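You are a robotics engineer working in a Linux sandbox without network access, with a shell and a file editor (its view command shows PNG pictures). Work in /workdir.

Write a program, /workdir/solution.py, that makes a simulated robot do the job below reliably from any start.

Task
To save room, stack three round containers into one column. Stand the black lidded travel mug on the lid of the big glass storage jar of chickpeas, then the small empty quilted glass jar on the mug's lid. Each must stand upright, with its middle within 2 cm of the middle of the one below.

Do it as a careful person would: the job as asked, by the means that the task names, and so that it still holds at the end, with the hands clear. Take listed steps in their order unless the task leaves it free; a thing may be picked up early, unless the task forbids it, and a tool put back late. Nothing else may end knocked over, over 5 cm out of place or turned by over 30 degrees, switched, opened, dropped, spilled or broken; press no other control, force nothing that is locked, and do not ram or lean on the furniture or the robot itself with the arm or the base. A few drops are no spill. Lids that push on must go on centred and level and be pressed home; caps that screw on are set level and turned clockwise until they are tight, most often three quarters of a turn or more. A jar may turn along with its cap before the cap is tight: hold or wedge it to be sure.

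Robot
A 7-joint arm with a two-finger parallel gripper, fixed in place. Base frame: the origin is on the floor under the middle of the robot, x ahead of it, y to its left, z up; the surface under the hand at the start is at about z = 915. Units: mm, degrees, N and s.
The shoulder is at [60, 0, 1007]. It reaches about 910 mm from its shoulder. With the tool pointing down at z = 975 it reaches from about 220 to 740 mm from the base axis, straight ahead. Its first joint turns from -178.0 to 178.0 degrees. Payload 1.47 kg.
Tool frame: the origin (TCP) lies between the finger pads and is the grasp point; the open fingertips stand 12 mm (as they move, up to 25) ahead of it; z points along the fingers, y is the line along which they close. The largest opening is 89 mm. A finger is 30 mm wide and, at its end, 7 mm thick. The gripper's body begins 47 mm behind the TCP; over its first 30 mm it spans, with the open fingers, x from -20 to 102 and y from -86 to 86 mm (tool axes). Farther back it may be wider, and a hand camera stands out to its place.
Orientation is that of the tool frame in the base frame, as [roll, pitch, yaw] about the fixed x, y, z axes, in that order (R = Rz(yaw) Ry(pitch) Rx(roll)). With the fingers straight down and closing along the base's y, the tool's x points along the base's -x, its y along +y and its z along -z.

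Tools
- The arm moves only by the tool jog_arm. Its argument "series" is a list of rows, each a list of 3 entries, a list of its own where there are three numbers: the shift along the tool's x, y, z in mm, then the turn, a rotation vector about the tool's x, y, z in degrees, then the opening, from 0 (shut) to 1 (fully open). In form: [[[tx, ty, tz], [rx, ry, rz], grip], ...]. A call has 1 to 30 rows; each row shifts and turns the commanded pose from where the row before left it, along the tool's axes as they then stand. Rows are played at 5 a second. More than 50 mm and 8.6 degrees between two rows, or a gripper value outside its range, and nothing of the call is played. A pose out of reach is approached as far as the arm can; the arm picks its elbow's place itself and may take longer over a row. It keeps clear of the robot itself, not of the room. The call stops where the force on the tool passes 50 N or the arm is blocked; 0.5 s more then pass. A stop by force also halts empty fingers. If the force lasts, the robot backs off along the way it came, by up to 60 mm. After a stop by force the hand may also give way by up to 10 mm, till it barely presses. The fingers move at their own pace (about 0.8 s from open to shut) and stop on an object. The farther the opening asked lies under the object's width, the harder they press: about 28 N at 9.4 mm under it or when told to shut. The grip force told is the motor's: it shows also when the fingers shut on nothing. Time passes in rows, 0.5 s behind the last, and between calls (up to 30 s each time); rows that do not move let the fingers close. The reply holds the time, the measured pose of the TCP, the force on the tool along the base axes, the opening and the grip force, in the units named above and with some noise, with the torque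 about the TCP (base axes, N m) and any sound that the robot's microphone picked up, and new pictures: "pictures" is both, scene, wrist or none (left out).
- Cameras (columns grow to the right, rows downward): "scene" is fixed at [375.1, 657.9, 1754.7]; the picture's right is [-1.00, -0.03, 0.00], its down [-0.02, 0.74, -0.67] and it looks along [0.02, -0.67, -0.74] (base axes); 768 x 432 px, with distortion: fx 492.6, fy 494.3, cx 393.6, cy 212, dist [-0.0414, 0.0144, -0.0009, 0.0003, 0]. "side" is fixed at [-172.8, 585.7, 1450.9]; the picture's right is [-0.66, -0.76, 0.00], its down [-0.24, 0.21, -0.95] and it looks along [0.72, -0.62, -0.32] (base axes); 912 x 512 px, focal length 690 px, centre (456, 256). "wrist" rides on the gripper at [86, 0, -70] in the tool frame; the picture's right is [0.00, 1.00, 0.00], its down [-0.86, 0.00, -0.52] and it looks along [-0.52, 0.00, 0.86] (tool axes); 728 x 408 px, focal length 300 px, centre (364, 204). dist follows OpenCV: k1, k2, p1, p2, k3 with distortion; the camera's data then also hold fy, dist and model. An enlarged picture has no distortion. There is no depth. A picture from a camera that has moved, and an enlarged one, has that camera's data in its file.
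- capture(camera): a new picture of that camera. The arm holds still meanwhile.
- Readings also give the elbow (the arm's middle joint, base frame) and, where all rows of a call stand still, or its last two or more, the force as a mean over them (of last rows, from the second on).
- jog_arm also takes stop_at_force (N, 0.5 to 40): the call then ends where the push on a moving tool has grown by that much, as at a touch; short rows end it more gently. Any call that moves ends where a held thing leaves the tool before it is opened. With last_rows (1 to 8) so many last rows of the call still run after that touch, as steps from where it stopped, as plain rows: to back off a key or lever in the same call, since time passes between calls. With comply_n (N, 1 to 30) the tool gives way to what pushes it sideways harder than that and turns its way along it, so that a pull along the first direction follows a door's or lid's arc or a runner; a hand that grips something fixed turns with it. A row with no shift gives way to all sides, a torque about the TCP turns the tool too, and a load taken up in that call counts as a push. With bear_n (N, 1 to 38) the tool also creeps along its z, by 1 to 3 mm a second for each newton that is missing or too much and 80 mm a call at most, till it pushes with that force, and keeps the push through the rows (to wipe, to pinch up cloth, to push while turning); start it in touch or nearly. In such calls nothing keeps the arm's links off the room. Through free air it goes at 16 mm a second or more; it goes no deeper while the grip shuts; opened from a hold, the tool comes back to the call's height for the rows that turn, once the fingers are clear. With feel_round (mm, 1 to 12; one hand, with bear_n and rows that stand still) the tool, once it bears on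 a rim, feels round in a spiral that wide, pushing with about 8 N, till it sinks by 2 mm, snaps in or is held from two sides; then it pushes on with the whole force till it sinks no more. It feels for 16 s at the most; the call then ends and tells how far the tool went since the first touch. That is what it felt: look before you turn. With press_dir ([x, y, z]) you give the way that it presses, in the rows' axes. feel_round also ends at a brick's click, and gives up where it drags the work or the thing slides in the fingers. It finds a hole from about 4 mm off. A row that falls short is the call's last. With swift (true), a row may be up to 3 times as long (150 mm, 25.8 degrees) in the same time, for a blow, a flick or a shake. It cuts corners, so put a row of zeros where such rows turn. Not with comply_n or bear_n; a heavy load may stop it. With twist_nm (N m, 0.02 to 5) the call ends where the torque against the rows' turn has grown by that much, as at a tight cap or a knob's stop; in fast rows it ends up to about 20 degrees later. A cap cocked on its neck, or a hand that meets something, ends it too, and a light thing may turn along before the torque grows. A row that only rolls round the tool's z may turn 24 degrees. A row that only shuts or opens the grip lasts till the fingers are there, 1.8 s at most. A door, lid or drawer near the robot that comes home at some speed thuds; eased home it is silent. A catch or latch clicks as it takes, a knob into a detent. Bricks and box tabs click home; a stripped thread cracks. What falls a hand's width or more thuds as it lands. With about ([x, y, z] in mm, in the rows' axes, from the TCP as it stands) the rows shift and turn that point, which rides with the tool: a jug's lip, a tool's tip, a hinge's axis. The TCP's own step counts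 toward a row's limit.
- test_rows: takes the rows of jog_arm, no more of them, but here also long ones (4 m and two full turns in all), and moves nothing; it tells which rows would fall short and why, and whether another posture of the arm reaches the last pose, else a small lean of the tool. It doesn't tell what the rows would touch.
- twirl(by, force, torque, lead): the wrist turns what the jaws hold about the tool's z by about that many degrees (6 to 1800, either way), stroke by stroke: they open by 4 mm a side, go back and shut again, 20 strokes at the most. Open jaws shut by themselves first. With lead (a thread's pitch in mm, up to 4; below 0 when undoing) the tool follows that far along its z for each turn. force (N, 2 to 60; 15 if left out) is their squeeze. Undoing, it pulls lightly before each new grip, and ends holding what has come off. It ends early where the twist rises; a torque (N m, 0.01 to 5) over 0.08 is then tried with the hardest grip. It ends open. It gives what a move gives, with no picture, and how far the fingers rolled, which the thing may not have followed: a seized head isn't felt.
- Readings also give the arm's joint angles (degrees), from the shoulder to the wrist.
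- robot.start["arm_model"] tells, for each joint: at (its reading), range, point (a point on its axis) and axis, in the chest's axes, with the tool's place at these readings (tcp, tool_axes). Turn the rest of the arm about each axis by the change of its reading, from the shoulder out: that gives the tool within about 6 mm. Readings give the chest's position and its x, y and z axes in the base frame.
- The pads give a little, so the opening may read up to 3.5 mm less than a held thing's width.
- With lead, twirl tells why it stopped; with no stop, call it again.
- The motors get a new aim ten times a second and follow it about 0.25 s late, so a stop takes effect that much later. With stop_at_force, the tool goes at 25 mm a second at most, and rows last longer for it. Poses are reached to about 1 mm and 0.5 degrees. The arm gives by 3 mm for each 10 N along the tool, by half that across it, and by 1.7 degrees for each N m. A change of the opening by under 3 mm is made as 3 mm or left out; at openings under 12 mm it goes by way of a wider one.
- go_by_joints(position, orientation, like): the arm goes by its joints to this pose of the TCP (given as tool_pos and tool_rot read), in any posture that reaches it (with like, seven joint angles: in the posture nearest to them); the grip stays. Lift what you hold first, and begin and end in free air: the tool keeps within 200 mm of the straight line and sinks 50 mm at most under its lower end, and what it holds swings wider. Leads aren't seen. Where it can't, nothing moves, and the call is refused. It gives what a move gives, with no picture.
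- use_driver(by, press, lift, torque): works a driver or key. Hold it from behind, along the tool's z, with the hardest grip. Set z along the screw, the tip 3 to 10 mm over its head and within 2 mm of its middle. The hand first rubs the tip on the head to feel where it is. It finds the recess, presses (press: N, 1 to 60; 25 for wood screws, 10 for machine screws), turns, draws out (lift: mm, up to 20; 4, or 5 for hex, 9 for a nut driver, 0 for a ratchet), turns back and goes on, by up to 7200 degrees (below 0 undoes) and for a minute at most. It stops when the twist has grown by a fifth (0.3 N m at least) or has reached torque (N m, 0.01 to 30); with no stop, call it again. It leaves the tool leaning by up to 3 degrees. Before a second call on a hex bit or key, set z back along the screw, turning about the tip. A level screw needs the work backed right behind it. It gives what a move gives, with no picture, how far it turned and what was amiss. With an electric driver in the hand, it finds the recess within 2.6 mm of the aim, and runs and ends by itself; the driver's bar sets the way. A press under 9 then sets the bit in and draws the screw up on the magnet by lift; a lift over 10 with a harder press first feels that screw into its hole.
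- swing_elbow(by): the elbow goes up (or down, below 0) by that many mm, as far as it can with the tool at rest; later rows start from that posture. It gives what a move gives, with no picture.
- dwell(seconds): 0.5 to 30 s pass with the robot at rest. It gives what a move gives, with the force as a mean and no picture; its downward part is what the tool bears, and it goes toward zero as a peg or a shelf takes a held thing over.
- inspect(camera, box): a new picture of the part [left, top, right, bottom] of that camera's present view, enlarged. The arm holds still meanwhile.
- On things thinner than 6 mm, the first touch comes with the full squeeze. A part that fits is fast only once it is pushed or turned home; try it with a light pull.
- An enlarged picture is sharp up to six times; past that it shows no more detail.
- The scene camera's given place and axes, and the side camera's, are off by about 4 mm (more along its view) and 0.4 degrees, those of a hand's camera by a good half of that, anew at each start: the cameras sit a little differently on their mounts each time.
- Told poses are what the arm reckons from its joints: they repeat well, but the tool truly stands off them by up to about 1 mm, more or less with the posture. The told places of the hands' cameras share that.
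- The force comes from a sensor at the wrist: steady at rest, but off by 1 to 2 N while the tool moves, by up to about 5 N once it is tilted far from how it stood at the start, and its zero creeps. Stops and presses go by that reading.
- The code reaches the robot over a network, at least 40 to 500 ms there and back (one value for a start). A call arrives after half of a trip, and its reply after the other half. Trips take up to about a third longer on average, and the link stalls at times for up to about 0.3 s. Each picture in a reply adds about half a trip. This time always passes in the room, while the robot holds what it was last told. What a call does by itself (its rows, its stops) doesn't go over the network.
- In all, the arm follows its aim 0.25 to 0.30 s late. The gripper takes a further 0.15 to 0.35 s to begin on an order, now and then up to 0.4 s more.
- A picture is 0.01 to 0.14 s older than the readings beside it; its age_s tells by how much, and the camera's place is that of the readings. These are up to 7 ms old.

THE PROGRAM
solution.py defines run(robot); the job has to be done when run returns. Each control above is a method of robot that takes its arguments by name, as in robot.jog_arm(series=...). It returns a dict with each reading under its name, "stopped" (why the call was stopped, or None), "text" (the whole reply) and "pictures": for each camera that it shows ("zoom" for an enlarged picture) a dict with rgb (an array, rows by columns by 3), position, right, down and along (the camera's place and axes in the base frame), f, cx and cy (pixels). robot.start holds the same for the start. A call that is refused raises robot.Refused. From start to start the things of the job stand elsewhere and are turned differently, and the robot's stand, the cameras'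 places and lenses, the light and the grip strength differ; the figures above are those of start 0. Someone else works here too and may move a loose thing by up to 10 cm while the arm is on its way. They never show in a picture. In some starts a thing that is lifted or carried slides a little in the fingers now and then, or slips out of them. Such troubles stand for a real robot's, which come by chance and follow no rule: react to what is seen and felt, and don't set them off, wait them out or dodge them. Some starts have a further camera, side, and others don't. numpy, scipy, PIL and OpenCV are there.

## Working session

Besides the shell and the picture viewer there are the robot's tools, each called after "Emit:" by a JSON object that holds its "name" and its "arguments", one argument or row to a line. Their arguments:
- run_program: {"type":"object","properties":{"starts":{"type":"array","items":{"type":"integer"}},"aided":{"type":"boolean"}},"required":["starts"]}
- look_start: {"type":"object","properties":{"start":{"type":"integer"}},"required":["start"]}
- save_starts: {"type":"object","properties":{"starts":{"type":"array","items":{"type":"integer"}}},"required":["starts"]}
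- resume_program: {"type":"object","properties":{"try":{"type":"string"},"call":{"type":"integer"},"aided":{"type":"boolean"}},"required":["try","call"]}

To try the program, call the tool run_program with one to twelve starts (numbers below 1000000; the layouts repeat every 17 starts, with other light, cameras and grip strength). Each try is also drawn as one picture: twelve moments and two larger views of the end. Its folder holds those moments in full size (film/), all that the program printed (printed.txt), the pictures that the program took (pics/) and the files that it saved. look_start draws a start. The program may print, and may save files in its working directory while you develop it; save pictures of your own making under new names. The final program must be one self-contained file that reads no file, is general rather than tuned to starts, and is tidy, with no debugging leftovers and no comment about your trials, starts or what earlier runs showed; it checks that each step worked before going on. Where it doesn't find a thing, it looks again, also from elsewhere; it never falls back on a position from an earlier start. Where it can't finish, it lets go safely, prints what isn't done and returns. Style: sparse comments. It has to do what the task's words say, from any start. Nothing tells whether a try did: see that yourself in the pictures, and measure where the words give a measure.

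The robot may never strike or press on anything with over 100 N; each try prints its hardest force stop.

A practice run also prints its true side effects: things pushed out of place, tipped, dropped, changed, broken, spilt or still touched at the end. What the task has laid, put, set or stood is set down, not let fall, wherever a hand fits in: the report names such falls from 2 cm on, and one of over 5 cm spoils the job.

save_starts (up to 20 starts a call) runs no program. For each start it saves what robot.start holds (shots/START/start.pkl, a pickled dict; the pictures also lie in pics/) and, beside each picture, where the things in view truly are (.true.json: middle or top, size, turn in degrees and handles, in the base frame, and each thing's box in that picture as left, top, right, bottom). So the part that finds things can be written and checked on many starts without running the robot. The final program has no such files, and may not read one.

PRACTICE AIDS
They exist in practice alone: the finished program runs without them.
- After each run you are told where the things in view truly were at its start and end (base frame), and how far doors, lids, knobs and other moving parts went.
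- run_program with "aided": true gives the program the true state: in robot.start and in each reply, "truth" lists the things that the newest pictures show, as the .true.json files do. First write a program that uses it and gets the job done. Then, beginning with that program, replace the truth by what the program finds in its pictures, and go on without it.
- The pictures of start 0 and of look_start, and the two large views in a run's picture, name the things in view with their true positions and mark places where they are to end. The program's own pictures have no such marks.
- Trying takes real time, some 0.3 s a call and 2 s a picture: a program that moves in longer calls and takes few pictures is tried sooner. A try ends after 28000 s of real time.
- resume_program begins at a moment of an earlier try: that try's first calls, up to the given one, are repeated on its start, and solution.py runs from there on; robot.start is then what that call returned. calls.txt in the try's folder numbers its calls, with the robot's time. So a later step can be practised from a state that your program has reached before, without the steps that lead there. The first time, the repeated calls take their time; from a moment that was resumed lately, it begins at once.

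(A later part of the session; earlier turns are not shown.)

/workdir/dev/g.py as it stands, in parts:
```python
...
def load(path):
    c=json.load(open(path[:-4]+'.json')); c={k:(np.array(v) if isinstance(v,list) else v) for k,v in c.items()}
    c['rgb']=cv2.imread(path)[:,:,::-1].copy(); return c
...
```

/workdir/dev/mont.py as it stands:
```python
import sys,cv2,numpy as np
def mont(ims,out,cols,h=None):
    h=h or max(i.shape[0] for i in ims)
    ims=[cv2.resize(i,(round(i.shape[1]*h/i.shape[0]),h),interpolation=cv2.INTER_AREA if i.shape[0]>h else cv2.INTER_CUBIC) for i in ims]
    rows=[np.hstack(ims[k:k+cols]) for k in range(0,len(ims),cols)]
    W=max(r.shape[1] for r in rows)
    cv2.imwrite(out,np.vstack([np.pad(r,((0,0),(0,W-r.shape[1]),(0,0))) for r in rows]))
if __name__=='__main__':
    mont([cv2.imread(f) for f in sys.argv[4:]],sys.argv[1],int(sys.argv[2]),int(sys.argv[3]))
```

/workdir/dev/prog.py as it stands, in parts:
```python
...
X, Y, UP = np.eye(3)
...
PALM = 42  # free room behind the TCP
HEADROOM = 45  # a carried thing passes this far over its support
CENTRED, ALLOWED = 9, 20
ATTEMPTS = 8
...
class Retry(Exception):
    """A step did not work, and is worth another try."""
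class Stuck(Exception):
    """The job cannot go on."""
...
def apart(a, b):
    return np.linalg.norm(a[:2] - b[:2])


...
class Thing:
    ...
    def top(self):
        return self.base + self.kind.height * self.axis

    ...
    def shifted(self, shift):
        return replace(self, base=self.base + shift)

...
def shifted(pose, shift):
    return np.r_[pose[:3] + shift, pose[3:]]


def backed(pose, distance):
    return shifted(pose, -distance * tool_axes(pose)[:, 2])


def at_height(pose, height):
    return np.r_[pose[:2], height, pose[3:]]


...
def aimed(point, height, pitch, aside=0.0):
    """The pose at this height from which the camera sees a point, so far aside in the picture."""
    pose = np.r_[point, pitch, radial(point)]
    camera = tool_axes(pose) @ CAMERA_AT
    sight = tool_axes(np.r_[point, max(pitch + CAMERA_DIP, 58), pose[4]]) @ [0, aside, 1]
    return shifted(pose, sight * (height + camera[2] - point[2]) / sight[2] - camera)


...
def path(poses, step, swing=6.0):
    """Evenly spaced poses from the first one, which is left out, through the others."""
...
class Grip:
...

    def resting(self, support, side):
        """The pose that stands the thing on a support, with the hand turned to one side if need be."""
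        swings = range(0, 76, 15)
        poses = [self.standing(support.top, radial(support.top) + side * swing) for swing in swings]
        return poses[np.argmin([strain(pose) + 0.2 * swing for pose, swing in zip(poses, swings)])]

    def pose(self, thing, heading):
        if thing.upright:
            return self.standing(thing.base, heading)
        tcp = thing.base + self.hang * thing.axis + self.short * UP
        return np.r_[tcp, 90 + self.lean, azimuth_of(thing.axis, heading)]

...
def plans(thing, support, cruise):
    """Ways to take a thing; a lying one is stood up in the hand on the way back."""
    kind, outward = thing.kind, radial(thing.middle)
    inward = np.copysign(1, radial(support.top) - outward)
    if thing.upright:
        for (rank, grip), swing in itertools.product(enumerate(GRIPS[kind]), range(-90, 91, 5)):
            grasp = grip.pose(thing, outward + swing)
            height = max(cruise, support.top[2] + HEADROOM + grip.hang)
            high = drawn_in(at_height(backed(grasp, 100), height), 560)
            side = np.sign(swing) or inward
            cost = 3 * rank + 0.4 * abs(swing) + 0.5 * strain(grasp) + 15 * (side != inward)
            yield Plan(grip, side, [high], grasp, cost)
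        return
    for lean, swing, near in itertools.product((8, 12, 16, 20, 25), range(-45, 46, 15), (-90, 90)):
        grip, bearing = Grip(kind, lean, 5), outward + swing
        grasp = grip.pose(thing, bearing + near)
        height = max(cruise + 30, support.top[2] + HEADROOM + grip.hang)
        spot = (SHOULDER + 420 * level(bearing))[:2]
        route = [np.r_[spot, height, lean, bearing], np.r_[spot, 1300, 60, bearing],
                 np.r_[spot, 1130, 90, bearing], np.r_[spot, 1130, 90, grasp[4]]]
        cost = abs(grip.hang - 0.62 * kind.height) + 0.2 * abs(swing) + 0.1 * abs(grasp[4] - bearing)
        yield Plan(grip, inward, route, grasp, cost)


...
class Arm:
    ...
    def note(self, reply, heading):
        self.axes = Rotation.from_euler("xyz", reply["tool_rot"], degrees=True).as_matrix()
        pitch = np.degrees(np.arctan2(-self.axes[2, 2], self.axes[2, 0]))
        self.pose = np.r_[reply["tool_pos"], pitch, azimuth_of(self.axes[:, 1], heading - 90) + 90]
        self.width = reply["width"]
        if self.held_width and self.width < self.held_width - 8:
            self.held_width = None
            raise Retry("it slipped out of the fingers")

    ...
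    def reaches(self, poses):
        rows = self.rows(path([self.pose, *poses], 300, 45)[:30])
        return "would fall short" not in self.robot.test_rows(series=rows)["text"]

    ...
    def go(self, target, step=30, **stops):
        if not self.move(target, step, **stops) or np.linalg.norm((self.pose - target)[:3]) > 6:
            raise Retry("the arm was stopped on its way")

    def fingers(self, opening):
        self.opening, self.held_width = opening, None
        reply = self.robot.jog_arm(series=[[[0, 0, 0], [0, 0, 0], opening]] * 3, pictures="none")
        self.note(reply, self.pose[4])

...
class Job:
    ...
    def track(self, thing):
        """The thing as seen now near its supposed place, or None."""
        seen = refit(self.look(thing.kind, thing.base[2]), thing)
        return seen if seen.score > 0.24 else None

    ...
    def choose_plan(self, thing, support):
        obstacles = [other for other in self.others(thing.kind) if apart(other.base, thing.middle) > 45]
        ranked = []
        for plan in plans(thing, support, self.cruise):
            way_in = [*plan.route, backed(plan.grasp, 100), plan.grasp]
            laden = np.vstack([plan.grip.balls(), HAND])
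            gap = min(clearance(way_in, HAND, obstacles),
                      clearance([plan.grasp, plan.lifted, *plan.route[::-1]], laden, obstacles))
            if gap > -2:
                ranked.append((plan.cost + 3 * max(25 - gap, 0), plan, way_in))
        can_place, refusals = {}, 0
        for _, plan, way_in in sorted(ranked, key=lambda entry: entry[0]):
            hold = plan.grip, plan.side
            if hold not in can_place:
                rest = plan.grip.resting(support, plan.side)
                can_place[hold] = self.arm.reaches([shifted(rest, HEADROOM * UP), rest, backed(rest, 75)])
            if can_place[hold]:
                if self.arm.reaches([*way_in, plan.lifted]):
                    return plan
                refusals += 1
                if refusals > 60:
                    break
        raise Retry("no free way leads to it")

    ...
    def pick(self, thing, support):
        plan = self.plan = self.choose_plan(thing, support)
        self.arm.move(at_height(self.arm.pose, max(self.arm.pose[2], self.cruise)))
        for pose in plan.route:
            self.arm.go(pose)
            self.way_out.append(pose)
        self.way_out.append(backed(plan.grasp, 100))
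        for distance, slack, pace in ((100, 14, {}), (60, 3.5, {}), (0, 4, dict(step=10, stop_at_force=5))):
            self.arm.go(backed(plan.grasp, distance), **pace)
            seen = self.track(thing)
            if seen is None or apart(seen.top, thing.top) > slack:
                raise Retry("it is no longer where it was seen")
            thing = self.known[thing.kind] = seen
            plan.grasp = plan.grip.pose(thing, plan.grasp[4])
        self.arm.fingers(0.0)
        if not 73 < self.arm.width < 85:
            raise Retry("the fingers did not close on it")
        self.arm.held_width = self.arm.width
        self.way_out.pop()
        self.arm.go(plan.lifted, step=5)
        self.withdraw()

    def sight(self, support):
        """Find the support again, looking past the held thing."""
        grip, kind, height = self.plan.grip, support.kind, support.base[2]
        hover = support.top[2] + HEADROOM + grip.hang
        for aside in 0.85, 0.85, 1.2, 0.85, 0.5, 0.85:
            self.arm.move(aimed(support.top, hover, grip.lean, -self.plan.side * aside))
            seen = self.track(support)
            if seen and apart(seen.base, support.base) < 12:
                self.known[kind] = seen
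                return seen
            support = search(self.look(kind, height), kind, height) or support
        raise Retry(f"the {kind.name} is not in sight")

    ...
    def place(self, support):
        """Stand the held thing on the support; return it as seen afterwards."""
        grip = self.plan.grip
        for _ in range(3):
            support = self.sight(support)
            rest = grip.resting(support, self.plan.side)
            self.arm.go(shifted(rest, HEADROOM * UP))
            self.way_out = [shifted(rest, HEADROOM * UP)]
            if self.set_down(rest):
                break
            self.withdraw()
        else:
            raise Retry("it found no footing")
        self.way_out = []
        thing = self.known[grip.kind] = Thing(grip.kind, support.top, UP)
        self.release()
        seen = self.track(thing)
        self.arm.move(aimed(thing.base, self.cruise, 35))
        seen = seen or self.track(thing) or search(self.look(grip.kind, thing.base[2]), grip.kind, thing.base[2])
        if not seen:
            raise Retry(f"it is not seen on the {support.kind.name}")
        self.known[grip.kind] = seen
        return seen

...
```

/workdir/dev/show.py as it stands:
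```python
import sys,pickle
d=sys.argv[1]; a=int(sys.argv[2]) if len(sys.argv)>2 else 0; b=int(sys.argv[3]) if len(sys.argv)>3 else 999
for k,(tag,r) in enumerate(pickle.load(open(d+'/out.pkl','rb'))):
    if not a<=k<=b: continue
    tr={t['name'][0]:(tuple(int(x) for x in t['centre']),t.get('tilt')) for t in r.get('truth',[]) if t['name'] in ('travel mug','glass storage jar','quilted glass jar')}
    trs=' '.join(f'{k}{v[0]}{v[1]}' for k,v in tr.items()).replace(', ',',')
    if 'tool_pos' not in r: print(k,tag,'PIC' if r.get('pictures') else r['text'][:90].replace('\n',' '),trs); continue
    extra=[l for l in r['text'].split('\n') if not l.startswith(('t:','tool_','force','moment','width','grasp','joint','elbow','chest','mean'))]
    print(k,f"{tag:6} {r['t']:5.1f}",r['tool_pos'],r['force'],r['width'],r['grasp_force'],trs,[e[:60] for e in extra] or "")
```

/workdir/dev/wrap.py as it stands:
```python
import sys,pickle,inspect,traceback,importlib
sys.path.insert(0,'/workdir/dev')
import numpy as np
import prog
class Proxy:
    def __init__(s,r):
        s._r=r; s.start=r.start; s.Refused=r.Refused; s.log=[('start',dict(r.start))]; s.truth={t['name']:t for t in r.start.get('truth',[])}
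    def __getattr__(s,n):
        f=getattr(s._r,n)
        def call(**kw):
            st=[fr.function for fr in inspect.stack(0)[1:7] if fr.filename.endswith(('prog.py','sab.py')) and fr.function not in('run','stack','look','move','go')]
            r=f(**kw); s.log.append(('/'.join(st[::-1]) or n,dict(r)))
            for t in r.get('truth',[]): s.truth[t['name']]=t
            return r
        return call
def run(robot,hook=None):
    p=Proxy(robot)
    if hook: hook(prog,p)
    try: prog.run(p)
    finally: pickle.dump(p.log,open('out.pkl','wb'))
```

```bash
cd /workdir/dev; cat > ed.py <<'E'
s=open('/workdir/dev/prog.py').read()
def rep(a,b,n=1):
    global s
    assert s.count(a)==n,(a,s.count(a))
    s=s.replace(a,b)
def between(a,b,new):
    global s
    assert s.count(a)==1,(a,s.count(a))
    i=s.index(a); j=s.index(b,i+1) if b else len(s)
    s=s[:i]+new+s[j:]
def save(): open('/workdir/dev/prog.py','w').write(s)
E
python3 - <<'E'
from ed import *
rep('''HEADROOM = 45  # a carried thing passes this far over its support
''','')
rep('''        swings = range(0, 76, 15)
''','''        swings = range(30 if self.lean < 30 else 0, 76, 15)  # a level hand straight ahead would flip the wrist
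''')
rep('''    def resting(self, support, side):''','''    def hover(self, support):
        """A height at which the thing clears a support, however far it has slid in the fingers."""
        return support.top[2] + self.kind.height + 22

    def resting(self, support, side):''')
rep("max(cruise, support.top[2] + HEADROOM + grip.hang)","max(cruise, grip.hover(support))")
rep("max(cruise + 30, support.top[2] + HEADROOM + grip.hang)","max(cruise + 30, grip.hover(support))")
rep("self.arm.reaches([shifted(rest, HEADROOM * UP), rest, backed(rest, 75)])","self.arm.reaches([at_height(rest, plan.grip.hover(support)), rest, backed(rest, 75)])")
rep('''        hover = support.top[2] + HEADROOM + grip.hang
''','')
rep("aimed(support.top, hover, grip.lean","aimed(support.top, grip.hover(support), grip.lean")
rep('''            self.arm.go(shifted(rest, HEADROOM * UP))
            self.way_out = [shifted(rest, HEADROOM * UP)]
''','''            self.arm.go(at_height(rest, grip.hover(support)))
            self.way_out = [self.arm.pose]
''')
between("        for distance, slack, pace in","        self.arm.fingers(0.0)",'''        for distance, slack in (100, 14), (60, 3.5):
            self.arm.go(backed(plan.grasp, distance))
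            seen = self.track(thing)
            if seen is None or apart(seen.top, thing.top) > slack:
                raise Retry("it is no longer where it was seen")
            thing = self.known[thing.kind] = seen
            plan.grasp = plan.grip.pose(thing, plan.grasp[4])
        self.arm.go(plan.grasp, step=10, stop_at_force=5)
        unladen = self.arm.force[2]
''')
rep('''        self.arm.go(plan.lifted, step=5)
''','''        self.arm.go(plan.lifted, step=5)
        if unladen - self.arm.force[2] < 1.1:
            raise Stuck("cap only")
''')
rep('''        self.width = reply["width"]
''','''        self.width, self.force = reply["width"], reply["force"]
''')
save()
E
cat > ../solution.py <<'E'
import sys
sys.path.insert(0,'/workdir/dev')
import wrap
def run(robot): wrap.run(robot)
E
```

```text
(no output)
```

Emit:
{"name": "run_program", "arguments": {
  "starts": [64,81,98,115,52,65,66,59,76,62,67,55],
  "aided": true
}}

```text
start 64: the program ran to its end; ended at 208 s after 110 calls; force stops 0; side effects: none; picture: runs/012_start64/film.png
truly, at the start (base frame, mm): travel mug middle [424.0, 248.0, 991.0], turned 24.0 degrees; glass storage jar middle [651.0, -41.0, 997.0], turned 12.0 degrees; quilted glass jar middle [413.0, -51.0, 964.0], turned 151.0 degrees; lid middle [651.0, -41.0, 1082.0], turned 12.0 degrees; lid middle [424.0, 248.0, 1075.0], turned 24.0 degrees
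truly, at the end (base frame, mm): travel mug middle [656.0, -43.0, 1171.0], turned -59.0 degrees; glass storage jar middle [652.0, -42.0, 997.0], turned 12.0 degrees; quilted glass jar middle [657.0, -45.0, 1319.0], turned 100.0 degrees; lid middle [656.0, -43.0, 1255.0], turned -59.0 degrees
truly, parts that move: spray bottle trigger turns from 0 (shut) to 20 (open) degrees: -0 at the start, -0 to -0 on the way, -0 at the end
The travel mug: it is not seen on the storage jar.
The travel mug stands 40 mm off the middle of the storage jar.
The travel mug stands 6 mm off the middle of the storage jar.
The quilted jar stands 1 mm off the middle of the travel mug.
The column stands.

start 81: the program ran to its end; ended at 111 s after 63 calls; force stops 0; side effects: none; picture: runs/012_start81/film.png
truly, at the start (base frame, mm): travel mug middle [424.0, 248.0, 991.0], turned 24.0 degrees; glass storage jar middle [651.0, -41.0, 997.0], turned 12.0 degrees; quilted glass jar middle [413.0, -51.0, 964.0], turned 151.0 degrees; lid middle [424.0, 248.0, 1075.0], turned 24.0 degrees; lid middle [651.0, -41.0, 1082.0], turned 12.0 degrees
truly, at the end (base frame, mm): travel mug middle [652.0, -38.0, 1171.0], turned 1.0 degrees; glass storage jar middle [651.0, -41.0, 997.0], turned 12.0 degrees; quilted glass jar middle [654.0, -37.0, 1319.0], turned 125.0 degrees; lid middle [652.0, -38.0, 1255.0], turned 1.0 degrees
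truly, parts that move: top drawer slides from 0 (shut) to 575 (open) mm: 0 at the start, 0 to 0 on the way, 0 at the end; spray bottle trigger turns from 0 (shut) to 20 (open) degrees: -0 at the start, -0 to -0 on the way, -0 at the end
The travel mug stands 2 mm off the middle of the storage jar.
The quilted jar: it is no longer where it was seen.
The quilted jar stands 1 mm off the middle of the travel mug.
The column stands.

start 98: the program ran to its end; ended at 124 s after 53 calls; force stops 0; side effects: none; picture: runs/012_start98/film.png
truly, at the start (base frame, mm): travel mug middle [424.0, 248.0, 991.0], turned 24.0 degrees; glass storage jar middle [651.0, -41.0, 997.0], turned 12.0 degrees; quilted glass jar middle [413.0, -51.0, 964.0], turned 151.0 degrees; lid middle [651.0, -41.0, 1082.0], turned 12.0 degrees
truly, at the end (base frame, mm): travel mug middle [653.0, -42.0, 1171.0], turned 13.0 degrees; glass storage jar middle [651.0, -41.0, 997.0], turned 12.0 degrees; quilted glass jar middle [653.0, -45.0, 1319.0], turned 103.0 degrees; lid middle [653.0, -42.0, 1255.0], turned 13.0 degrees
truly, parts that move: spray bottle trigger turns from 0 (shut) to 20 (open) degrees: -0 at the start, -0 to -0 on the way, -0 at the end
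The travel mug stands 2 mm off the middle of the storage jar.
The quilted jar stands 1 mm off the middle of the travel mug.
The column stands.

start 115: the program ran to its end; ended at 111 s after 52 calls; force stops 0; side effects: none; picture: runs/012_start115/film.png
truly, at the start (base frame, mm): travel mug middle [424.0, 248.0, 991.0], turned 24.0 degrees; glass storage jar middle [651.0, -41.0, 997.0], turned 12.0 degrees; quilted glass jar middle [413.0, -51.0, 964.0], turned 151.0 degrees; lid middle [424.0, 248.0, 1075.0], turned 24.0 degrees; lid middle [651.0, -41.0, 1082.0], turned 12.0 degrees
truly, at the end (base frame, mm): travel mug middle [654.0, -39.0, 1171.0], turned 0.0 degrees; glass storage jar middle [651.0, -41.0, 997.0], turned 12.0 degrees; quilted glass jar middle [653.0, -41.0, 1319.0], turned 100.0 degrees; lid middle [654.0, -39.0, 1255.0], turned 0.0 degrees
truly, parts that move: spray bottle trigger turns from 0 (shut) to 20 (open) degrees: -0 at the start, -0 to -0 on the way, -0 at the end
The travel mug stands 2 mm off the middle of the storage jar.
The quilted jar stands 0 mm off the middle of the travel mug.
The column stands.

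start 52: the program ran to its end; ended at 116 s after 53 calls; force stops 0; side effects: none; picture: runs/012_start52/film.png
truly, at the start (base frame, mm): travel mug middle [458.0, 302.0, 991.0], turned -15.0 degrees; glass storage jar middle [593.0, -13.0, 997.0], turned 20.0 degrees; quilted glass jar middle [518.0, -335.0, 964.0], turned 13.0 degrees; lid middle [593.0, -13.0, 1082.0], turned 20.0 degrees
truly, at the end (base frame, mm): travel mug middle [589.0, -10.0, 1171.0], turned -43.0 degrees; glass storage jar middle [593.0, -13.0, 997.0], turned 20.0 degrees; quilted glass jar middle [590.0, -12.0, 1319.0], turned 48.0 degrees; lid middle [589.0, -10.0, 1255.0], turned -43.0 degrees; lid middle [593.0, -13.0, 1082.0], turned 20.0 degrees
truly, parts that move: top drawer slides from 0 (shut) to 575 (open) mm: 0 at the start, 0 to 0 on the way, 0 at the end; kettle switch turns from 0 (shut) to 14 (open) degrees: 0 at the start, 0 to 0 on the way, 0 at the end
The travel mug stands 2 mm off the middle of the storage jar.
The quilted jar stands 0 mm off the middle of the travel mug.
The column stands.

start 65: the program ran to its end; ended at 114 s after 54 calls; force stops 0; side effects: none; picture: runs/012_start65/film.png
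truly, at the start (base frame, mm): travel mug middle [517.0, 187.0, 991.0], turned 44.0 degrees; glass storage jar middle [669.0, 2.0, 997.0], turned 152.0 degrees; quilted glass jar middle [548.0, -189.0, 964.0], turned 132.0 degrees; lid middle [517.0, 187.0, 1075.0], turned 44.0 degrees
truly, at the end (base frame, mm): travel mug middle [668.0, 6.0, 1171.0], turned 32.0 degrees; glass storage jar middle [669.0, 2.0, 997.0], turned 152.0 degrees; quilted glass jar middle [670.0, 5.0, 1319.0], turned 154.0 degrees; lid middle [668.0, 6.0, 1255.0], turned 32.0 degrees
truly, parts that move: spray bottle trigger turns from 0 (shut) to 20 (open) degrees: -0 at the start, -0 to -0 on the way, -0 at the end; kettle switch turns from 0 (shut) to 14 (open) degrees: 0 at the start, 0 to 0 on the way, 0 at the end
The travel mug stands 0 mm off the middle of the storage jar.
The quilted jar stands 1 mm off the middle of the travel mug.
The column stands.

start 66: the program ran to its end; ended at 515 s after 268 calls; force stops 0; side effects: none; picture: runs/012_start66/film.png
truly, at the start (base frame, mm): travel mug middle [499.0, 372.0, 991.0], turned -7.0 degrees; glass storage jar middle [435.0, 37.0, 997.0], turned -160.0 degrees; quilted glass jar middle [413.0, -117.0, 964.0], turned -26.0 degrees; lid middle [435.0, 37.0, 1082.0], turned -160.0 degrees; lid middle [499.0, 372.0, 1075.0], turned -7.0 degrees
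truly, at the end (base frame, mm): travel mug middle [432.0, 40.0, 1171.0], turned -48.0 degrees; glass storage jar middle [435.0, 37.0, 997.0], turned -160.0 degrees; quilted glass jar middle [433.0, 42.0, 1319.0], turned -148.0 degrees; lid middle [432.0, 40.0, 1255.0], turned -48.0 degrees; lid middle [435.0, 37.0, 1082.0], turned -160.0 degrees
truly, parts that move: kettle switch turns from 0 (shut) to 14 (open) degrees: 0 at the start, 0 to 0 on the way, 0 at the end; spray bottle trigger turns from 0 (shut) to 20 (open) degrees: -0 at the start, -0 to -0 on the way, -0 at the end; kettle lid turns from 0 (shut) to 82 (open) degrees: -0 at the start, -0 to -0 on the way, -0 at the end
The travel mug stands 2 mm off the middle of the storage jar.
The quilted jar: it slipped out of the fingers.
The quilted jar: it slipped out of the fingers.
The quilted jar: it is no longer where it was seen.
The quilted jar: it is no longer where it was seen.
The quilted jar: it is no longer where it was seen.
The quilted jar: it is no longer where it was seen.
The quilted jar stands 20 mm off the middle of the travel mug.
The quilted jar stands 1 mm off the middle of the travel mug.
The column stands.

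start 59: the program ran to its end; ended at 101 s after 53 calls; force stops 0; side effects: none; picture: runs/012_start59/film.png
truly, at the start (base frame, mm): travel mug middle [474.0, 105.0, 991.0], turned 2.0 degrees; glass storage jar middle [481.0, -10.0, 997.0], turned -6.0 degrees; quilted glass jar middle [590.0, -217.0, 964.0], turned 167.0 degrees; lid middle [481.0, -10.0, 1082.0], turned -6.0 degrees
truly, at the end (base frame, mm): travel mug middle [481.0, -12.0, 1171.0], turned 7.0 degrees; glass storage jar middle [481.0, -10.0, 997.0], turned -6.0 degrees; quilted glass jar middle [479.0, -14.0, 1319.0], turned -173.0 degrees; lid middle [481.0, -12.0, 1255.0], turned 7.0 degrees; lid middle [481.0, -10.0, 1082.0], turned -6.0 degrees
truly, parts that move: kettle switch turns from 0 (shut) to 14 (open) degrees: 0 at the start, 0 to 0 on the way, 0 at the end; kettle lid turns from 0 (shut) to 82 (open) degrees: -0 at the start, -0 to -0 on the way, -0 at the end
The travel mug stands 2 mm off the middle of the storage jar.
The quilted jar stands 1 mm off the middle of the travel mug.
The column stands.

start 76: the program ran to its end; ended at 116 s after 65 calls; force stops 0; side effects: none; picture: runs/012_start76/film.png
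truly, at the start (base frame, mm): travel mug middle [474.0, 105.0, 991.0], turned 2.0 degrees; glass storage jar middle [481.0, -10.0, 997.0], turned -6.0 degrees; quilted glass jar middle [590.0, -217.0, 964.0], turned 167.0 degrees; lid middle [481.0, -10.0, 1082.0], turned -6.0 degrees; lid middle [474.0, 105.0, 1075.0], turned 2.0 degrees
truly, at the end (base frame, mm): travel mug middle [481.0, -9.0, 1171.0], turned 6.0 degrees; glass storage jar middle [481.0, -10.0, 997.0], turned -6.0 degrees; quilted glass jar middle [481.0, -11.0, 1319.0], turned 127.0 degrees; lid middle [481.0, -9.0, 1255.0], turned 6.0 degrees; lid middle [481.0, -10.0, 1082.0], turned -6.0 degrees
truly, parts that move: kettle switch turns from 0 (shut) to 14 (open) degrees: 0 at the start, 0 to 0 on the way, 0 at the end
The travel mug stands 1 mm off the middle of the storage jar.
The quilted jar: it is no longer where it was seen.
The quilted jar stands 1 mm off the middle of the travel mug.
The column stands.

start 62: the program ran to its end; ended at 149 s after 78 calls; force stops 0; side effects: none; picture: runs/012_start62/film.png
truly, at the start (base frame, mm): travel mug middle [378.0, 351.0, 991.0], turned -128.0 degrees; glass storage jar middle [474.0, 53.0, 997.0], turned 100.0 degrees; quilted glass jar middle [499.0, -293.0, 964.0], turned 14.0 degrees; lid middle [474.0, 53.0, 1082.0], turned 100.0 degrees; lid middle [378.0, 351.0, 1075.0], turned -128.0 degrees
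truly, at the end (base frame, mm): travel mug middle [474.0, 55.0, 1171.0], turned -126.0 degrees; glass storage jar middle [474.0, 53.0, 997.0], turned 100.0 degrees; quilted glass jar middle [475.0, 54.0, 1319.0], turned 58.0 degrees; lid middle [474.0, 55.0, 1255.0], turned -126.0 degrees; lid middle [474.0, 53.0, 1082.0], turned 100.0 degrees
truly, parts that move: top drawer slides from 0 (shut) to 575 (open) mm: 0 at the start, 0 to 0 on the way, 0 at the end; kettle switch turns from 0 (shut) to 14 (open) degrees: 0 at the start, 0 to 0 on the way, 0 at the end
The travel mug stands 43 mm off the middle of the storage jar.
The travel mug stands 2 mm off the middle of the storage jar.
The quilted jar stands 1 mm off the middle of the travel mug.
The column stands.

start 67: the program ran to its end; ended at 97 s after 53 calls; force stops 0; side effects: none; picture: runs/012_start67/film.png
truly, at the start (base frame, mm): travel mug middle [500.0, 307.0, 991.0], turned 109.0 degrees; glass storage jar middle [431.0, -40.0, 997.0], turned -159.0 degrees; quilted glass jar middle [431.0, -316.0, 964.0], turned 63.0 degrees; lid middle [500.0, 307.0, 1075.0], turned 109.0 degrees; lid middle [431.0, -40.0, 1082.0], turned -159.0 degrees
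truly, at the end (base frame, mm): travel mug middle [429.0, -31.0, 1171.0], turned 59.0 degrees; glass storage jar middle [431.0, -40.0, 997.0], turned -159.0 degrees; quilted glass jar middle [430.0, -31.0, 1319.0], turned 99.0 degrees; lid middle [429.0, -31.0, 1255.0], turned 59.0 degrees; lid middle [431.0, -40.0, 1082.0], turned -159.0 degrees
truly, parts that move: kettle switch turns from 0 (shut) to 14 (open) degrees: 0 at the start, 0 to 0 on the way, 0 at the end
The travel mug stands 2 mm off the middle of the storage jar.
The quilted jar stands 1 mm off the middle of the travel mug.
The column stands.

start 55: the program ran to its end; ended at 121 s after 54 calls; force stops 0; side effects: none; picture: runs/012_start55/film.png
truly, at the start (base frame, mm): travel mug middle [429.0, 263.0, 991.0], turned -79.0 degrees; glass storage jar middle [583.0, 47.0, 997.0], turned 124.0 degrees; quilted glass jar middle [498.0, -154.0, 964.0], turned 127.0 degrees; lid middle [429.0, 263.0, 1075.0], turned -79.0 degrees; lid middle [583.0, 47.0, 1082.0], turned 124.0 degrees
truly, at the end (base frame, mm): travel mug middle [582.0, 48.0, 1171.0], turned -94.0 degrees; glass storage jar middle [583.0, 47.0, 997.0], turned 124.0 degrees; quilted glass jar middle [582.0, 47.0, 1319.0], turned 152.0 degrees; lid middle [582.0, 48.0, 1255.0], turned -94.0 degrees; lid middle [583.0, 47.0, 1082.0], turned 124.0 degrees
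truly, parts that move: spray bottle trigger turns from 0 (shut) to 20 (open) degrees: -0 at the start, -0 to -0 on the way, -0 at the end; kettle switch turns from 0 (shut) to 14 (open) degrees: 0 at the start, 0 to 0 on the way, 0 at the end
The travel mug stands 0 mm off the middle of the storage jar.
The quilted jar stands 0 mm off the middle of the travel mug.
The column stands.
```

```bash
cd /workdir/dev; cat > replay.py <<'E'
"""Replays a logged try through prog (must be the same decisions) and lists the vision results."""
import sys,pickle,numpy as np,importlib.util,io,contextlib
np.set_printoptions(precision=1,suppress=True,linewidth=200)
NM={'travel mug':('travel mug',76.5),'quilted jar':('quilted glass jar',49),'storage jar':('glass storage jar',82)}
class End(Exception): pass
class Fake:
    class Refused(Exception): pass
    def __init__(s,log): s.log=log; s.k=0; s.start=log[0][1]; s.truth={t['name']:t for t in s.start.get('truth',[])}; s.pic=None
    def __getattr__(s,n):
        def call(**kw):
            s.k+=1
            if s.k>=len(s.log): raise End
            r=s.log[s.k][1]
            if n=='go_by_joints' and 'tool_pos' not in r: s.k-=1; raise s.Refused
            for t in r.get('truth',[]): s.truth[t['name']]=t
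            if 'wrist' in r.get('pictures',{}): s.pic=r['pictures']['wrist']
            return r
        return call
def record(d,src='/workdir/dev/prog.py'):
    spec=importlib.util.spec_from_file_location('P',src); P=importlib.util.module_from_spec(spec); sys.modules['P']=P; spec.loader.exec_module(P)
    f=Fake(pickle.load(open(d+'/out.pkl','rb'))); out=[]; depth=[0]
    def wrap(name):
        g=getattr(P,name)
        def h(view,*a,**k):
            depth[0]+=1; r=g(view,*a,**k); depth[0]-=1
            if depth[0]==0:
                kind=a[0] if name=='search' else a[0].kind; t=f.truth[NM[kind.name][0]]
                T=lambda x: x and (x.base,x.axis,x.score)
                out.append(dict(run=d.split('/')[-1],k=f.k,tag=f.log[f.k][0],fn=name,kind=kind.name,pic=f.pic,pos=view.position,free=view.free>0,arg=a[1:] if name=='search' else T(a[0]),res=T(r),truth=t))
            return r
        setattr(P,name,h)
    wrap('search'); wrap('refit')
    try:
        with contextlib.redirect_stdout(io.StringIO()): P.run(f)
    except End: pass
    return out
def err(e,res):
    b,a,sc=res; return (b+a*NM[e['kind']][1]-e['truth']['centre'])
if __name__=='__main__':
    for d in sys.argv[1:]:
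        out=record(d); pickle.dump(out,open(d+'/vis.pkl','wb'))
E
for d in ../runs/012*; do python3 replay.py $d & done; wait
cat > t7.py <<'E'
import pickle,glob,sys,collections
from replay import *
S=collections.defaultdict(list)
for f in sorted(glob.glob(f'../runs/{sys.argv[1]}*/vis.pkl')):
    for e in pickle.load(open(f,'rb')):
        if e['res'] is None: print(e['run'],e['k'],e['tag'],e['fn'],e['kind'],None); continue
        d=err(e,e['res']); sc=e['res'][2]
        if np.linalg.norm(d)>5 or sc<.3 or e['truth'].get('tilt',0)>20: print(e['run'],e['k'],e['tag'],e['fn'],e['kind'],d,round(sc,2),'tilt',e['truth'].get('tilt'),'' if e['res'][1][2]>.9 else ('az',round(np.degrees(np.arctan2(*e['res'][1][1::-1]))),e['truth']['yaw']))
        else:
            R=np.array(e['pic']['right']); S[e['tag'],e['fn'],e['kind']].append([d@np.cross([0,0,1],R),d@R,sc*100])
for k,v in sorted(S.items()): v=np.array(v); print(k,len(v),v.mean(0),v.std(0),v[:,2].min().round())
E
python3 t7.py 012; nproc
```

```text
012_start55 26 place/track refit travel mug [1.4 1.1 0.5] 0.29 tilt 0 
012_start55 29 find search quilted jar None
012_start62 26 place/track refit travel mug [ 22.6 -17.9   0.5] 0.1 tilt 0 
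012_start62 28 place/track refit travel mug [ 16.  -44.2   0.5] 0.02 tilt 0 
012_start62 36 pick/track refit travel mug [ 2.  -0.3  0.5] 0.27 tilt 0 
012_start62 38 pick/track refit travel mug [ 1.7 -0.6  0.5] 0.29 tilt 0 
012_start62 51 place/track refit travel mug [ 1.2 -1.4  0.5] 0.23 tilt 0 
012_start64 27 place/track refit travel mug [ 38.7 -46.5   1.5] -0.02 tilt 14 
012_start64 29 place/track refit travel mug [ 95.3 -39.  180.5] 0.0 tilt 0 
012_start64 30 place search travel mug None
012_start64 53 place/track refit travel mug [23.5 -9.3  0.5] 0.04 tilt 0 
012_start64 55 place/track refit travel mug [18.7  5.8  0.5] 0.1 tilt 0 
012_start64 57 find search storage jar [ 122.2 -470.7    0. ] 0.36 tilt 0 
012_start64 59 find search storage jar [ 151.  -501.3    0. ] 0.39 tilt 0 
012_start64 61 find search storage jar [ 110.1 -444.4    0. ] 0.38 tilt 0 
012_start64 69 pick/track refit travel mug [ 2.6 -0.7  0.5] 0.28 tilt 0 
012_start64 71 pick/track refit travel mug [ 2.3 -0.7  0.5] 0.25 tilt 0 
012_start64 84 place/track refit travel mug [ 0.6 -2.   0.5] 0.25 tilt 0 
012_start65 29 find search quilted jar None
012_start66 58 find search quilted jar None
012_start66 60 find search quilted jar [184.9 696.    1. ] 0.33 tilt 89 ('az', -92, 131.0)
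012_start66 62 find search quilted jar None
012_start66 64 find search quilted jar None
012_start66 66 find search quilted jar [0.3 3.1 1. ] 0.41 tilt 89 ('az', -144, 131.0)
012_start66 68 find search quilted jar [185.4 691.9   1. ] 0.33 tilt 89 ('az', -92, 131.0)
012_start66 70 find search quilted jar None
012_start66 72 find search quilted jar [-19.1 -10.1  10. ] 0.34 tilt 89 
012_start66 74 find search quilted jar None
012_start66 83 pick/track refit quilted jar [3.7 1.7 1. ] 0.35 tilt 89 ('az', 36, 131.0)
012_start66 89 find search travel mug None
012_start66 92 find search quilted jar None
012_start66 94 find search quilted jar [183.9 627.4   1. ] 0.33 tilt 89 ('az', -90, 131.0)
012_start66 96 find search quilted jar None
012_start66 98 find search quilted jar None
012_start66 100 find search quilted jar [0.  1.5 1. ] 0.43 tilt 89 ('az', -142, 131.0)
012_start66 102 find search quilted jar [185.7 707.8   1. ] 0.34 tilt 89 ('az', -94, 131.0)
012_start66 104 find search quilted jar None
012_start66 106 find search quilted jar [-19.4  -9.2  10. ] 0.35 tilt 89 
012_start66 108 find search quilted jar None
012_start66 117 pick/track refit quilted jar [5.2 2.6 1. ] 0.35 tilt 89 ('az', -144, 131.0)
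012_start66 119 pick/track refit quilted jar [3.4 1.2 1. ] 0.32 tilt 89 ('az', 36, 131.0)
012_start66 125 find search travel mug None
012_start66 128 find search quilted jar None
012_start66 130 find search quilted jar None
012_start66 132 find search quilted jar None
012_start66 134 find search quilted jar None
012_start66 136 find search quilted jar [-0.8  1.9  1. ] 0.43 tilt 89 ('az', -144, 131.0)
012_start66 138 find search quilted jar [184.9 683.    1. ] 0.34 tilt 89 ('az', 90, 131.0)
012_start66 140 find search quilted jar None
012_start66 142 find search quilted jar [-4.1 14.5  1. ] 0.34 tilt 89 ('az', -46, 131.0)
012_start66 144 find search quilted jar None
012_start66 153 pick/track refit quilted jar [5.  2.2 1. ] 0.35 tilt 89 ('az', -144, 131.0)
012_start66 155 pick/track refit quilted jar [3.  1.1 1. ] 0.31 tilt 89 ('az', 36, 131.0)
012_start66 161 find search travel mug None
012_start66 164 find search quilted jar None
012_start66 166 find search quilted jar [-13.7  -7.4  10. ] 0.34 tilt 89 
012_start66 168 find search quilted jar None
012_start66 170 find search quilted jar None
012_start66 172 find search quilted jar [-0.   1.8  1. ] 0.43 tilt 89 ('az', -144, 131.0)
012_start66 174 find search quilted jar [185.2 676.2   1. ] 0.35 tilt 89 ('az', -90, 131.0)
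012_start66 176 find search quilted jar None
012_start66 178 find search quilted jar [-19.1  -9.3  10. ] 0.35 tilt 89 
012_start66 180 find search quilted jar None
012_start66 189 pick/track refit quilted jar [5.1 2.4 1. ] 0.34 tilt 89 ('az', -144, 131.0)
012_start66 191 pick/track refit quilted jar [4.  1.5 1. ] 0.34 tilt 89 ('az', 36, 131.0)
012_start66 197 find search travel mug None
012_start66 200 find search quilted jar None
012_start66 202 find search quilted jar None
012_start66 204 find search quilted jar None
012_start66 206 find search quilted jar None
012_start66 208 find search quilted jar [-0.3  1.9  1. ] 0.44 tilt 89 ('az', 36, 131.0)
012_start66 210 find search quilted jar [185.8 676.1   1. ] 0.35 tilt 89 ('az', -90, 131.0)
012_start66 212 find search quilted jar None
012_start66 214 find search quilted jar [-18.8  -9.7  10. ] 0.37 tilt 89 
012_start66 216 find search quilted jar None
012_start66 225 pick/track refit quilted jar [-0.9 -0.6  1. ] 0.45 tilt 89 ('az', 36, 131.0)
012_start66 227 pick/track refit quilted jar [-1.2 -0.9  1. ] 0.45 tilt 89 ('az', 36, 131.0)
012_start67 20 place/sight/track refit storage jar [-1.   5.8  0. ] 0.71 tilt 0 
012_start76 36 pick/track refit quilted jar [ 32.1 -83.5   0. ] 0.0 tilt 0 
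012_start76 39 find search travel mug [ -57.6 -155.3    0.5] 0.34 tilt 0 
012_start81 35 pick/track refit quilted jar [12.9 81.6  0. ] 0.0 tilt 0 
012_start98 20 place/sight/track refit storage jar [ 3.3 -3.8  0. ] 0.68 tilt 0 
('find', 'search', 'quilted jar') 15 [-0.1 -0.4 65.7] [1.8 1.8 4.7] 55.0
('find', 'search', 'storage jar') 15 [-0.3 -0.1 72. ] [1.5 0.7 6. ] 56.0
('find', 'search', 'travel mug') 34 [-0.7  0.2 68. ] [1.3 0.9 8.1] 51.0
('pick/track', 'refit', 'quilted jar') 28 [-1.   0.2 59.9] [0.5 0.7 7.2] 43.0
('pick/track', 'refit', 'travel mug') 26 [ 1.4  0.2 54.2] [0.8 0.5 8. ] 33.0
('place', 'search', 'travel mug') 2 [-0.1  0.8 60.4] [0.  0.1 6.3] 54.0
('place/sight/track', 'refit', 'storage jar') 13 [ 0.8 -1.1 66.9] [1.  1.5 9.8] 40.0
('place/sight/track', 'refit', 'travel mug') 13 [-0.5  1.3 64.8] [0.8 1.6 6.5] 53.0
('place/track', 'refit', 'quilted jar') 13 [-0.7  0.4 53. ] [ 0.5  0.4 14.4] 32.0
('place/track', 'refit', 'travel mug') 10 [ 1.   0.4 41.2] [0.9 0.5 5.3] 31.0
2
```

```bash
cd /workdir; python3 dev/show.py runs/012_start64 15 29 | cut -c1-190; python3 dev/show.py runs/012_start66 40 46 | cut -c1-190;  python3 dev/show.py runs/012_start66 54 57 | cut -c1-190; python3 dev/show.py runs/012_start66 227 245 | cut -c1-190; python3 - <<'E'
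import pickle,cv2,sys
sys.path.insert(0,'dev')
from mont import mont
import numpy as np
g=lambda r,k: pickle.load(open(f'runs/012_start{r}/out.pkl','rb'))[k][1]['pictures']['wrist']['rgb'][:,:,::-1]
ims=[g(62,26),g(62,28),g(64,27),g(66,66),g(66,117),g(66,227)]
mont(ims,'pics/a.jpg',3)
E
```

```text
15 pick    25.5 [421.9, 248.2, 1042.8] [0.2, -1.1, 0.5] 88.8 0.1 t(424,248,991)0 g(651,-41,997)0 q(413,-51,964)0 
16 pick/fingers  27.3 [421.8, 248.0, 1042.7] [-0.2, -0.7, 0.5] 79.2 27.8 t(424,248,991)0 g(651,-41,997)0 q(413,-51,964)0 
17 pick    33.3 [420.7, 249.1, 1172.3] [0.5, -1.0, -2.6] 78.0 27.9 t(409,251,1112)10 g(651,-41,997)0 q(413,-51,964)0 
18 pick/withdraw  35.6 [324.0, 266.4, 1329.2] [0.5, -0.8, -2.7] 78.0 27.3 t(312,269,1269)10 g(651,-41,997)0 q(413,-51,964)0 
19 place/sight  38.1 [542.6, 262.8, 1293.3] [0.2, -0.8, -2.6] 78.0 27.3 t(531,264,1233)10 g(651,-41,997)0 q(413,-51,964)0 
20 place/sight/track PIC t(530,264,1233)10 g(651,-41,997)0 q(413,-51,964)0
21 place   41.6 [649.2, -37.5, 1292.7] [0.0, -0.9, -2.8] 77.2 25.8 t(640,-30,1232)10 g(651,-41,997)0 q(413,-51,964)0 
22 place/set_down  44.8 [649.9, -37.7, 1247.0] [-0.1, -1.3, -2.4] 77.2 25.7 t(640,-31,1186)10 g(651,-41,997)0 q(413,-51,964)0 
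23 place/set_down  49.1 [649.0, -37.2, 1235.8] [0.1, -1.5, 0.3] 77.2 26.5 t(640,-31,1175)9 g(651,-41,997)0 q(413,-51,964)0 ['stopped in row 18: the force on the tool changed by as much ']
24 place/set_down  51.0 [648.5, -37.6, 1235.8] [0.1, -1.2, 1.1] 77.2 26.0 t(640,-31,1175)9 g(651,-41,997)0 q(413,-51,964)0 ['stopped in row 6: the force on the tool changed by as much a']
25 place/release/fingers  53.3 [648.7, -37.7, 1235.4] [0.2, -1.4, -2.0] 88.8 0.0 t(635,-31,1175)9 g(651,-41,997)0 q(413,-51,964)0 
26 place/release  55.7 [587.3, 4.7, 1248.2] [0.0, -1.1, -0.2] 88.8 0.0 t(599,-2,1170)14 g(651,-41,997)0 q(413,-51,964)0 
27 place/track PIC t(599,-3,1170)14 g(651,-41,997)0 q(413,-51,964)0
28 place   58.5 [507.4, -31.6, 1330.0] [0.3, -0.4, 0.1] 88.8 0.1 t(571,-1,992)0 g(652,-42,997)0 q(413,-51,964)0 ['heard: thud, thud']
29 place/track PIC t(571,-1,991)0 g(652,-42,997)0 q(413,-51,964)0
40 free_hand/fingers  70.6 [411.5, -116.9, 1060.6] [-0.2, 0.1, -0.2] 88.9 0.0 t(433,40,1171)0 g(435,37,997)0 q(414,-116,964)0 
41 free_hand  74.6 [354.2, -145.4, 1390.4] [0.6, -0.2, -0.3] 88.9 0.0 t(433,40,1171)0 g(435,37,997)0 q(414,-116,964)0 
42 find PIC t(433,40,1171)0 g(435,37,997)0 q(414,-116,964)0
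43 find PIC t(433,40,1171)0 g(435,37,997)0 q(414,-116,964)0
44 pick/choose_plan/reaches every row is in reach t(433,40,1171)0 g(435,37,997)0 q(414,-116,964)0
45 pick/choose_plan/reaches every row is in reach t(433,40,1171)0 g(435,37,997)0 q(414,-116,964)0
46 pick    76.4 [354.5, -145.8, 1390.8] [0.6, 0.0, -0.5] 88.9 0.0 t(433,40,1171)0 g(435,37,997)0 q(414,-116,964)0 
54 pick    90.9 [412.5, -117.3, 1087.5] [0.2, -0.5, -0.1] 68.0 0.1 t(433,40,1171)0 g(435,37,997)0 q(499,-62,960)82 ['stopped in row 20: the held thing left the tool; the command']
55 free_hand/fingers  92.5 [412.5, -117.4, 1087.4] [0.0, -0.4, -0.1] 88.9 0.1 t(433,40,1171)0 g(435,37,997)0 q(574,-139,955)89 
56 free_hand  96.3 [355.2, -143.3, 1388.9] [-0.2, 0.1, 0.2] 88.9 0.1 t(433,40,1171)0 g(435,37,997)0 q(597,-171,954)89 
57 find PIC t(433,40,1171)0 g(435,37,997)0 q(597,-171,954)89
227 pick/track PIC t(432,40,1171)0 g(435,37,997)0 q(597,-171,954)89
228 pick   444.1 [604.5, -164.9, 960.2] [0.5, 0.0, 0.7] 88.9 0.0 t(432,40,1171)0 g(435,37,997)0 q(597,-171,954)89 
229 pick/fingers 445.9 [604.4, -165.0, 959.7] [0.2, -0.7, 0.4] 79.6 21.7 t(432,40,1171)0 g(435,37,997)0 q(597,-171,954)89 
230 pick   451.9 [604.8, -165.4, 1088.6] [-0.2, -1.1, -1.8] 79.6 22.0 t(432,40,1171)0 g(435,37,997)0 q(597,-171,1083)89 
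231 pick/withdraw 453.6 [460.7, -126.1, 1128.4] [0.3, 0.0, -3.0] 79.6 22.0 t(432,40,1171)0 g(435,37,997)0 q(454,-131,1120)73 
232 pick/withdraw 456.0 [461.1, -126.4, 1131.5] [0.0, -0.8, -1.0] 79.6 21.5 t(432,40,1171)0 g(435,37,997)0 q(455,-124,1120)64 
233 pick/withdraw 457.8 [460.4, -126.4, 1300.7] [0.0, -0.9, -1.8] 79.6 21.4 t(432,40,1171)0 g(435,37,997)0 q(460,-126,1287)34 
234 pick/withdraw 460.0 [460.0, -125.5, 1389.9] [-0.1, -0.4, -2.1] 79.2 20.8 t(432,40,1171)0 g(435,37,997)0 q(469,-128,1378)11 
235 place/sight 461.5 [361.4, -192.0, 1389.3] [-0.3, -0.6, -1.1] 78.3 19.6 t(432,40,1171)0 g(435,37,997)0 q(370,-191,1377)10 
236 place/sight/track PIC t(432,40,1171)0 g(435,37,997)0 q(370,-191,1376)10
237 place  463.9 [428.5, 35.8, 1391.7] [0.3, -0.9, -1.8] 78.3 19.8 t(432,40,1171)0 g(435,37,997)0 q(435,41,1379)10 
238 place/set_down 466.5 [427.6, 36.0, 1352.9] [-0.2, -0.6, -1.4] 78.3 18.9 t(432,40,1171)0 g(435,37,997)0 q(434,42,1340)10 
239 place/set_down 472.2 [427.0, 36.1, 1336.8] [-0.1, -0.6, -0.1] 78.3 19.2 t(432,40,1171)0 g(435,37,997)0 q(434,42,1324)10 ['heard: pop', 'stopped in row 26: the force on the tool changed b
240 place/set_down 473.7 [426.9, 36.0, 1336.7] [-0.3, 0.1, 1.6] 78.3 19.1 t(432,40,1171)0 g(435,37,997)0 q(434,41,1324)10 ['heard: snap', 'stopped in row 4: the force on the tool changed by 
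241 place/release/fingers 475.3 [426.8, 36.0, 1336.7] [-0.3, -0.1, 0.8] 88.9 0.0 t(432,40,1171)0 g(435,37,997)0 q(448,53,1319)0 
242 place/release 477.5 [368.4, -6.1, 1357.2] [0.2, -0.7, 1.0] 88.9 0.1 t(432,40,1171)0 g(435,37,997)0 q(448,53,1319)0 
243 place/track PIC t(432,40,1171)0 g(435,37,997)0 q(448,53,1319)0
244 place  479.4 [326.4, 27.9, 1417.5] [0.4, -0.5, 0.1] 88.9 0.1 t(432,40,1171)0 g(435,37,997)0 q(448,53,1319)0 
245 find PIC t(432,40,1171)0 g(435,37,997)0 q(448,53,1319)0
```

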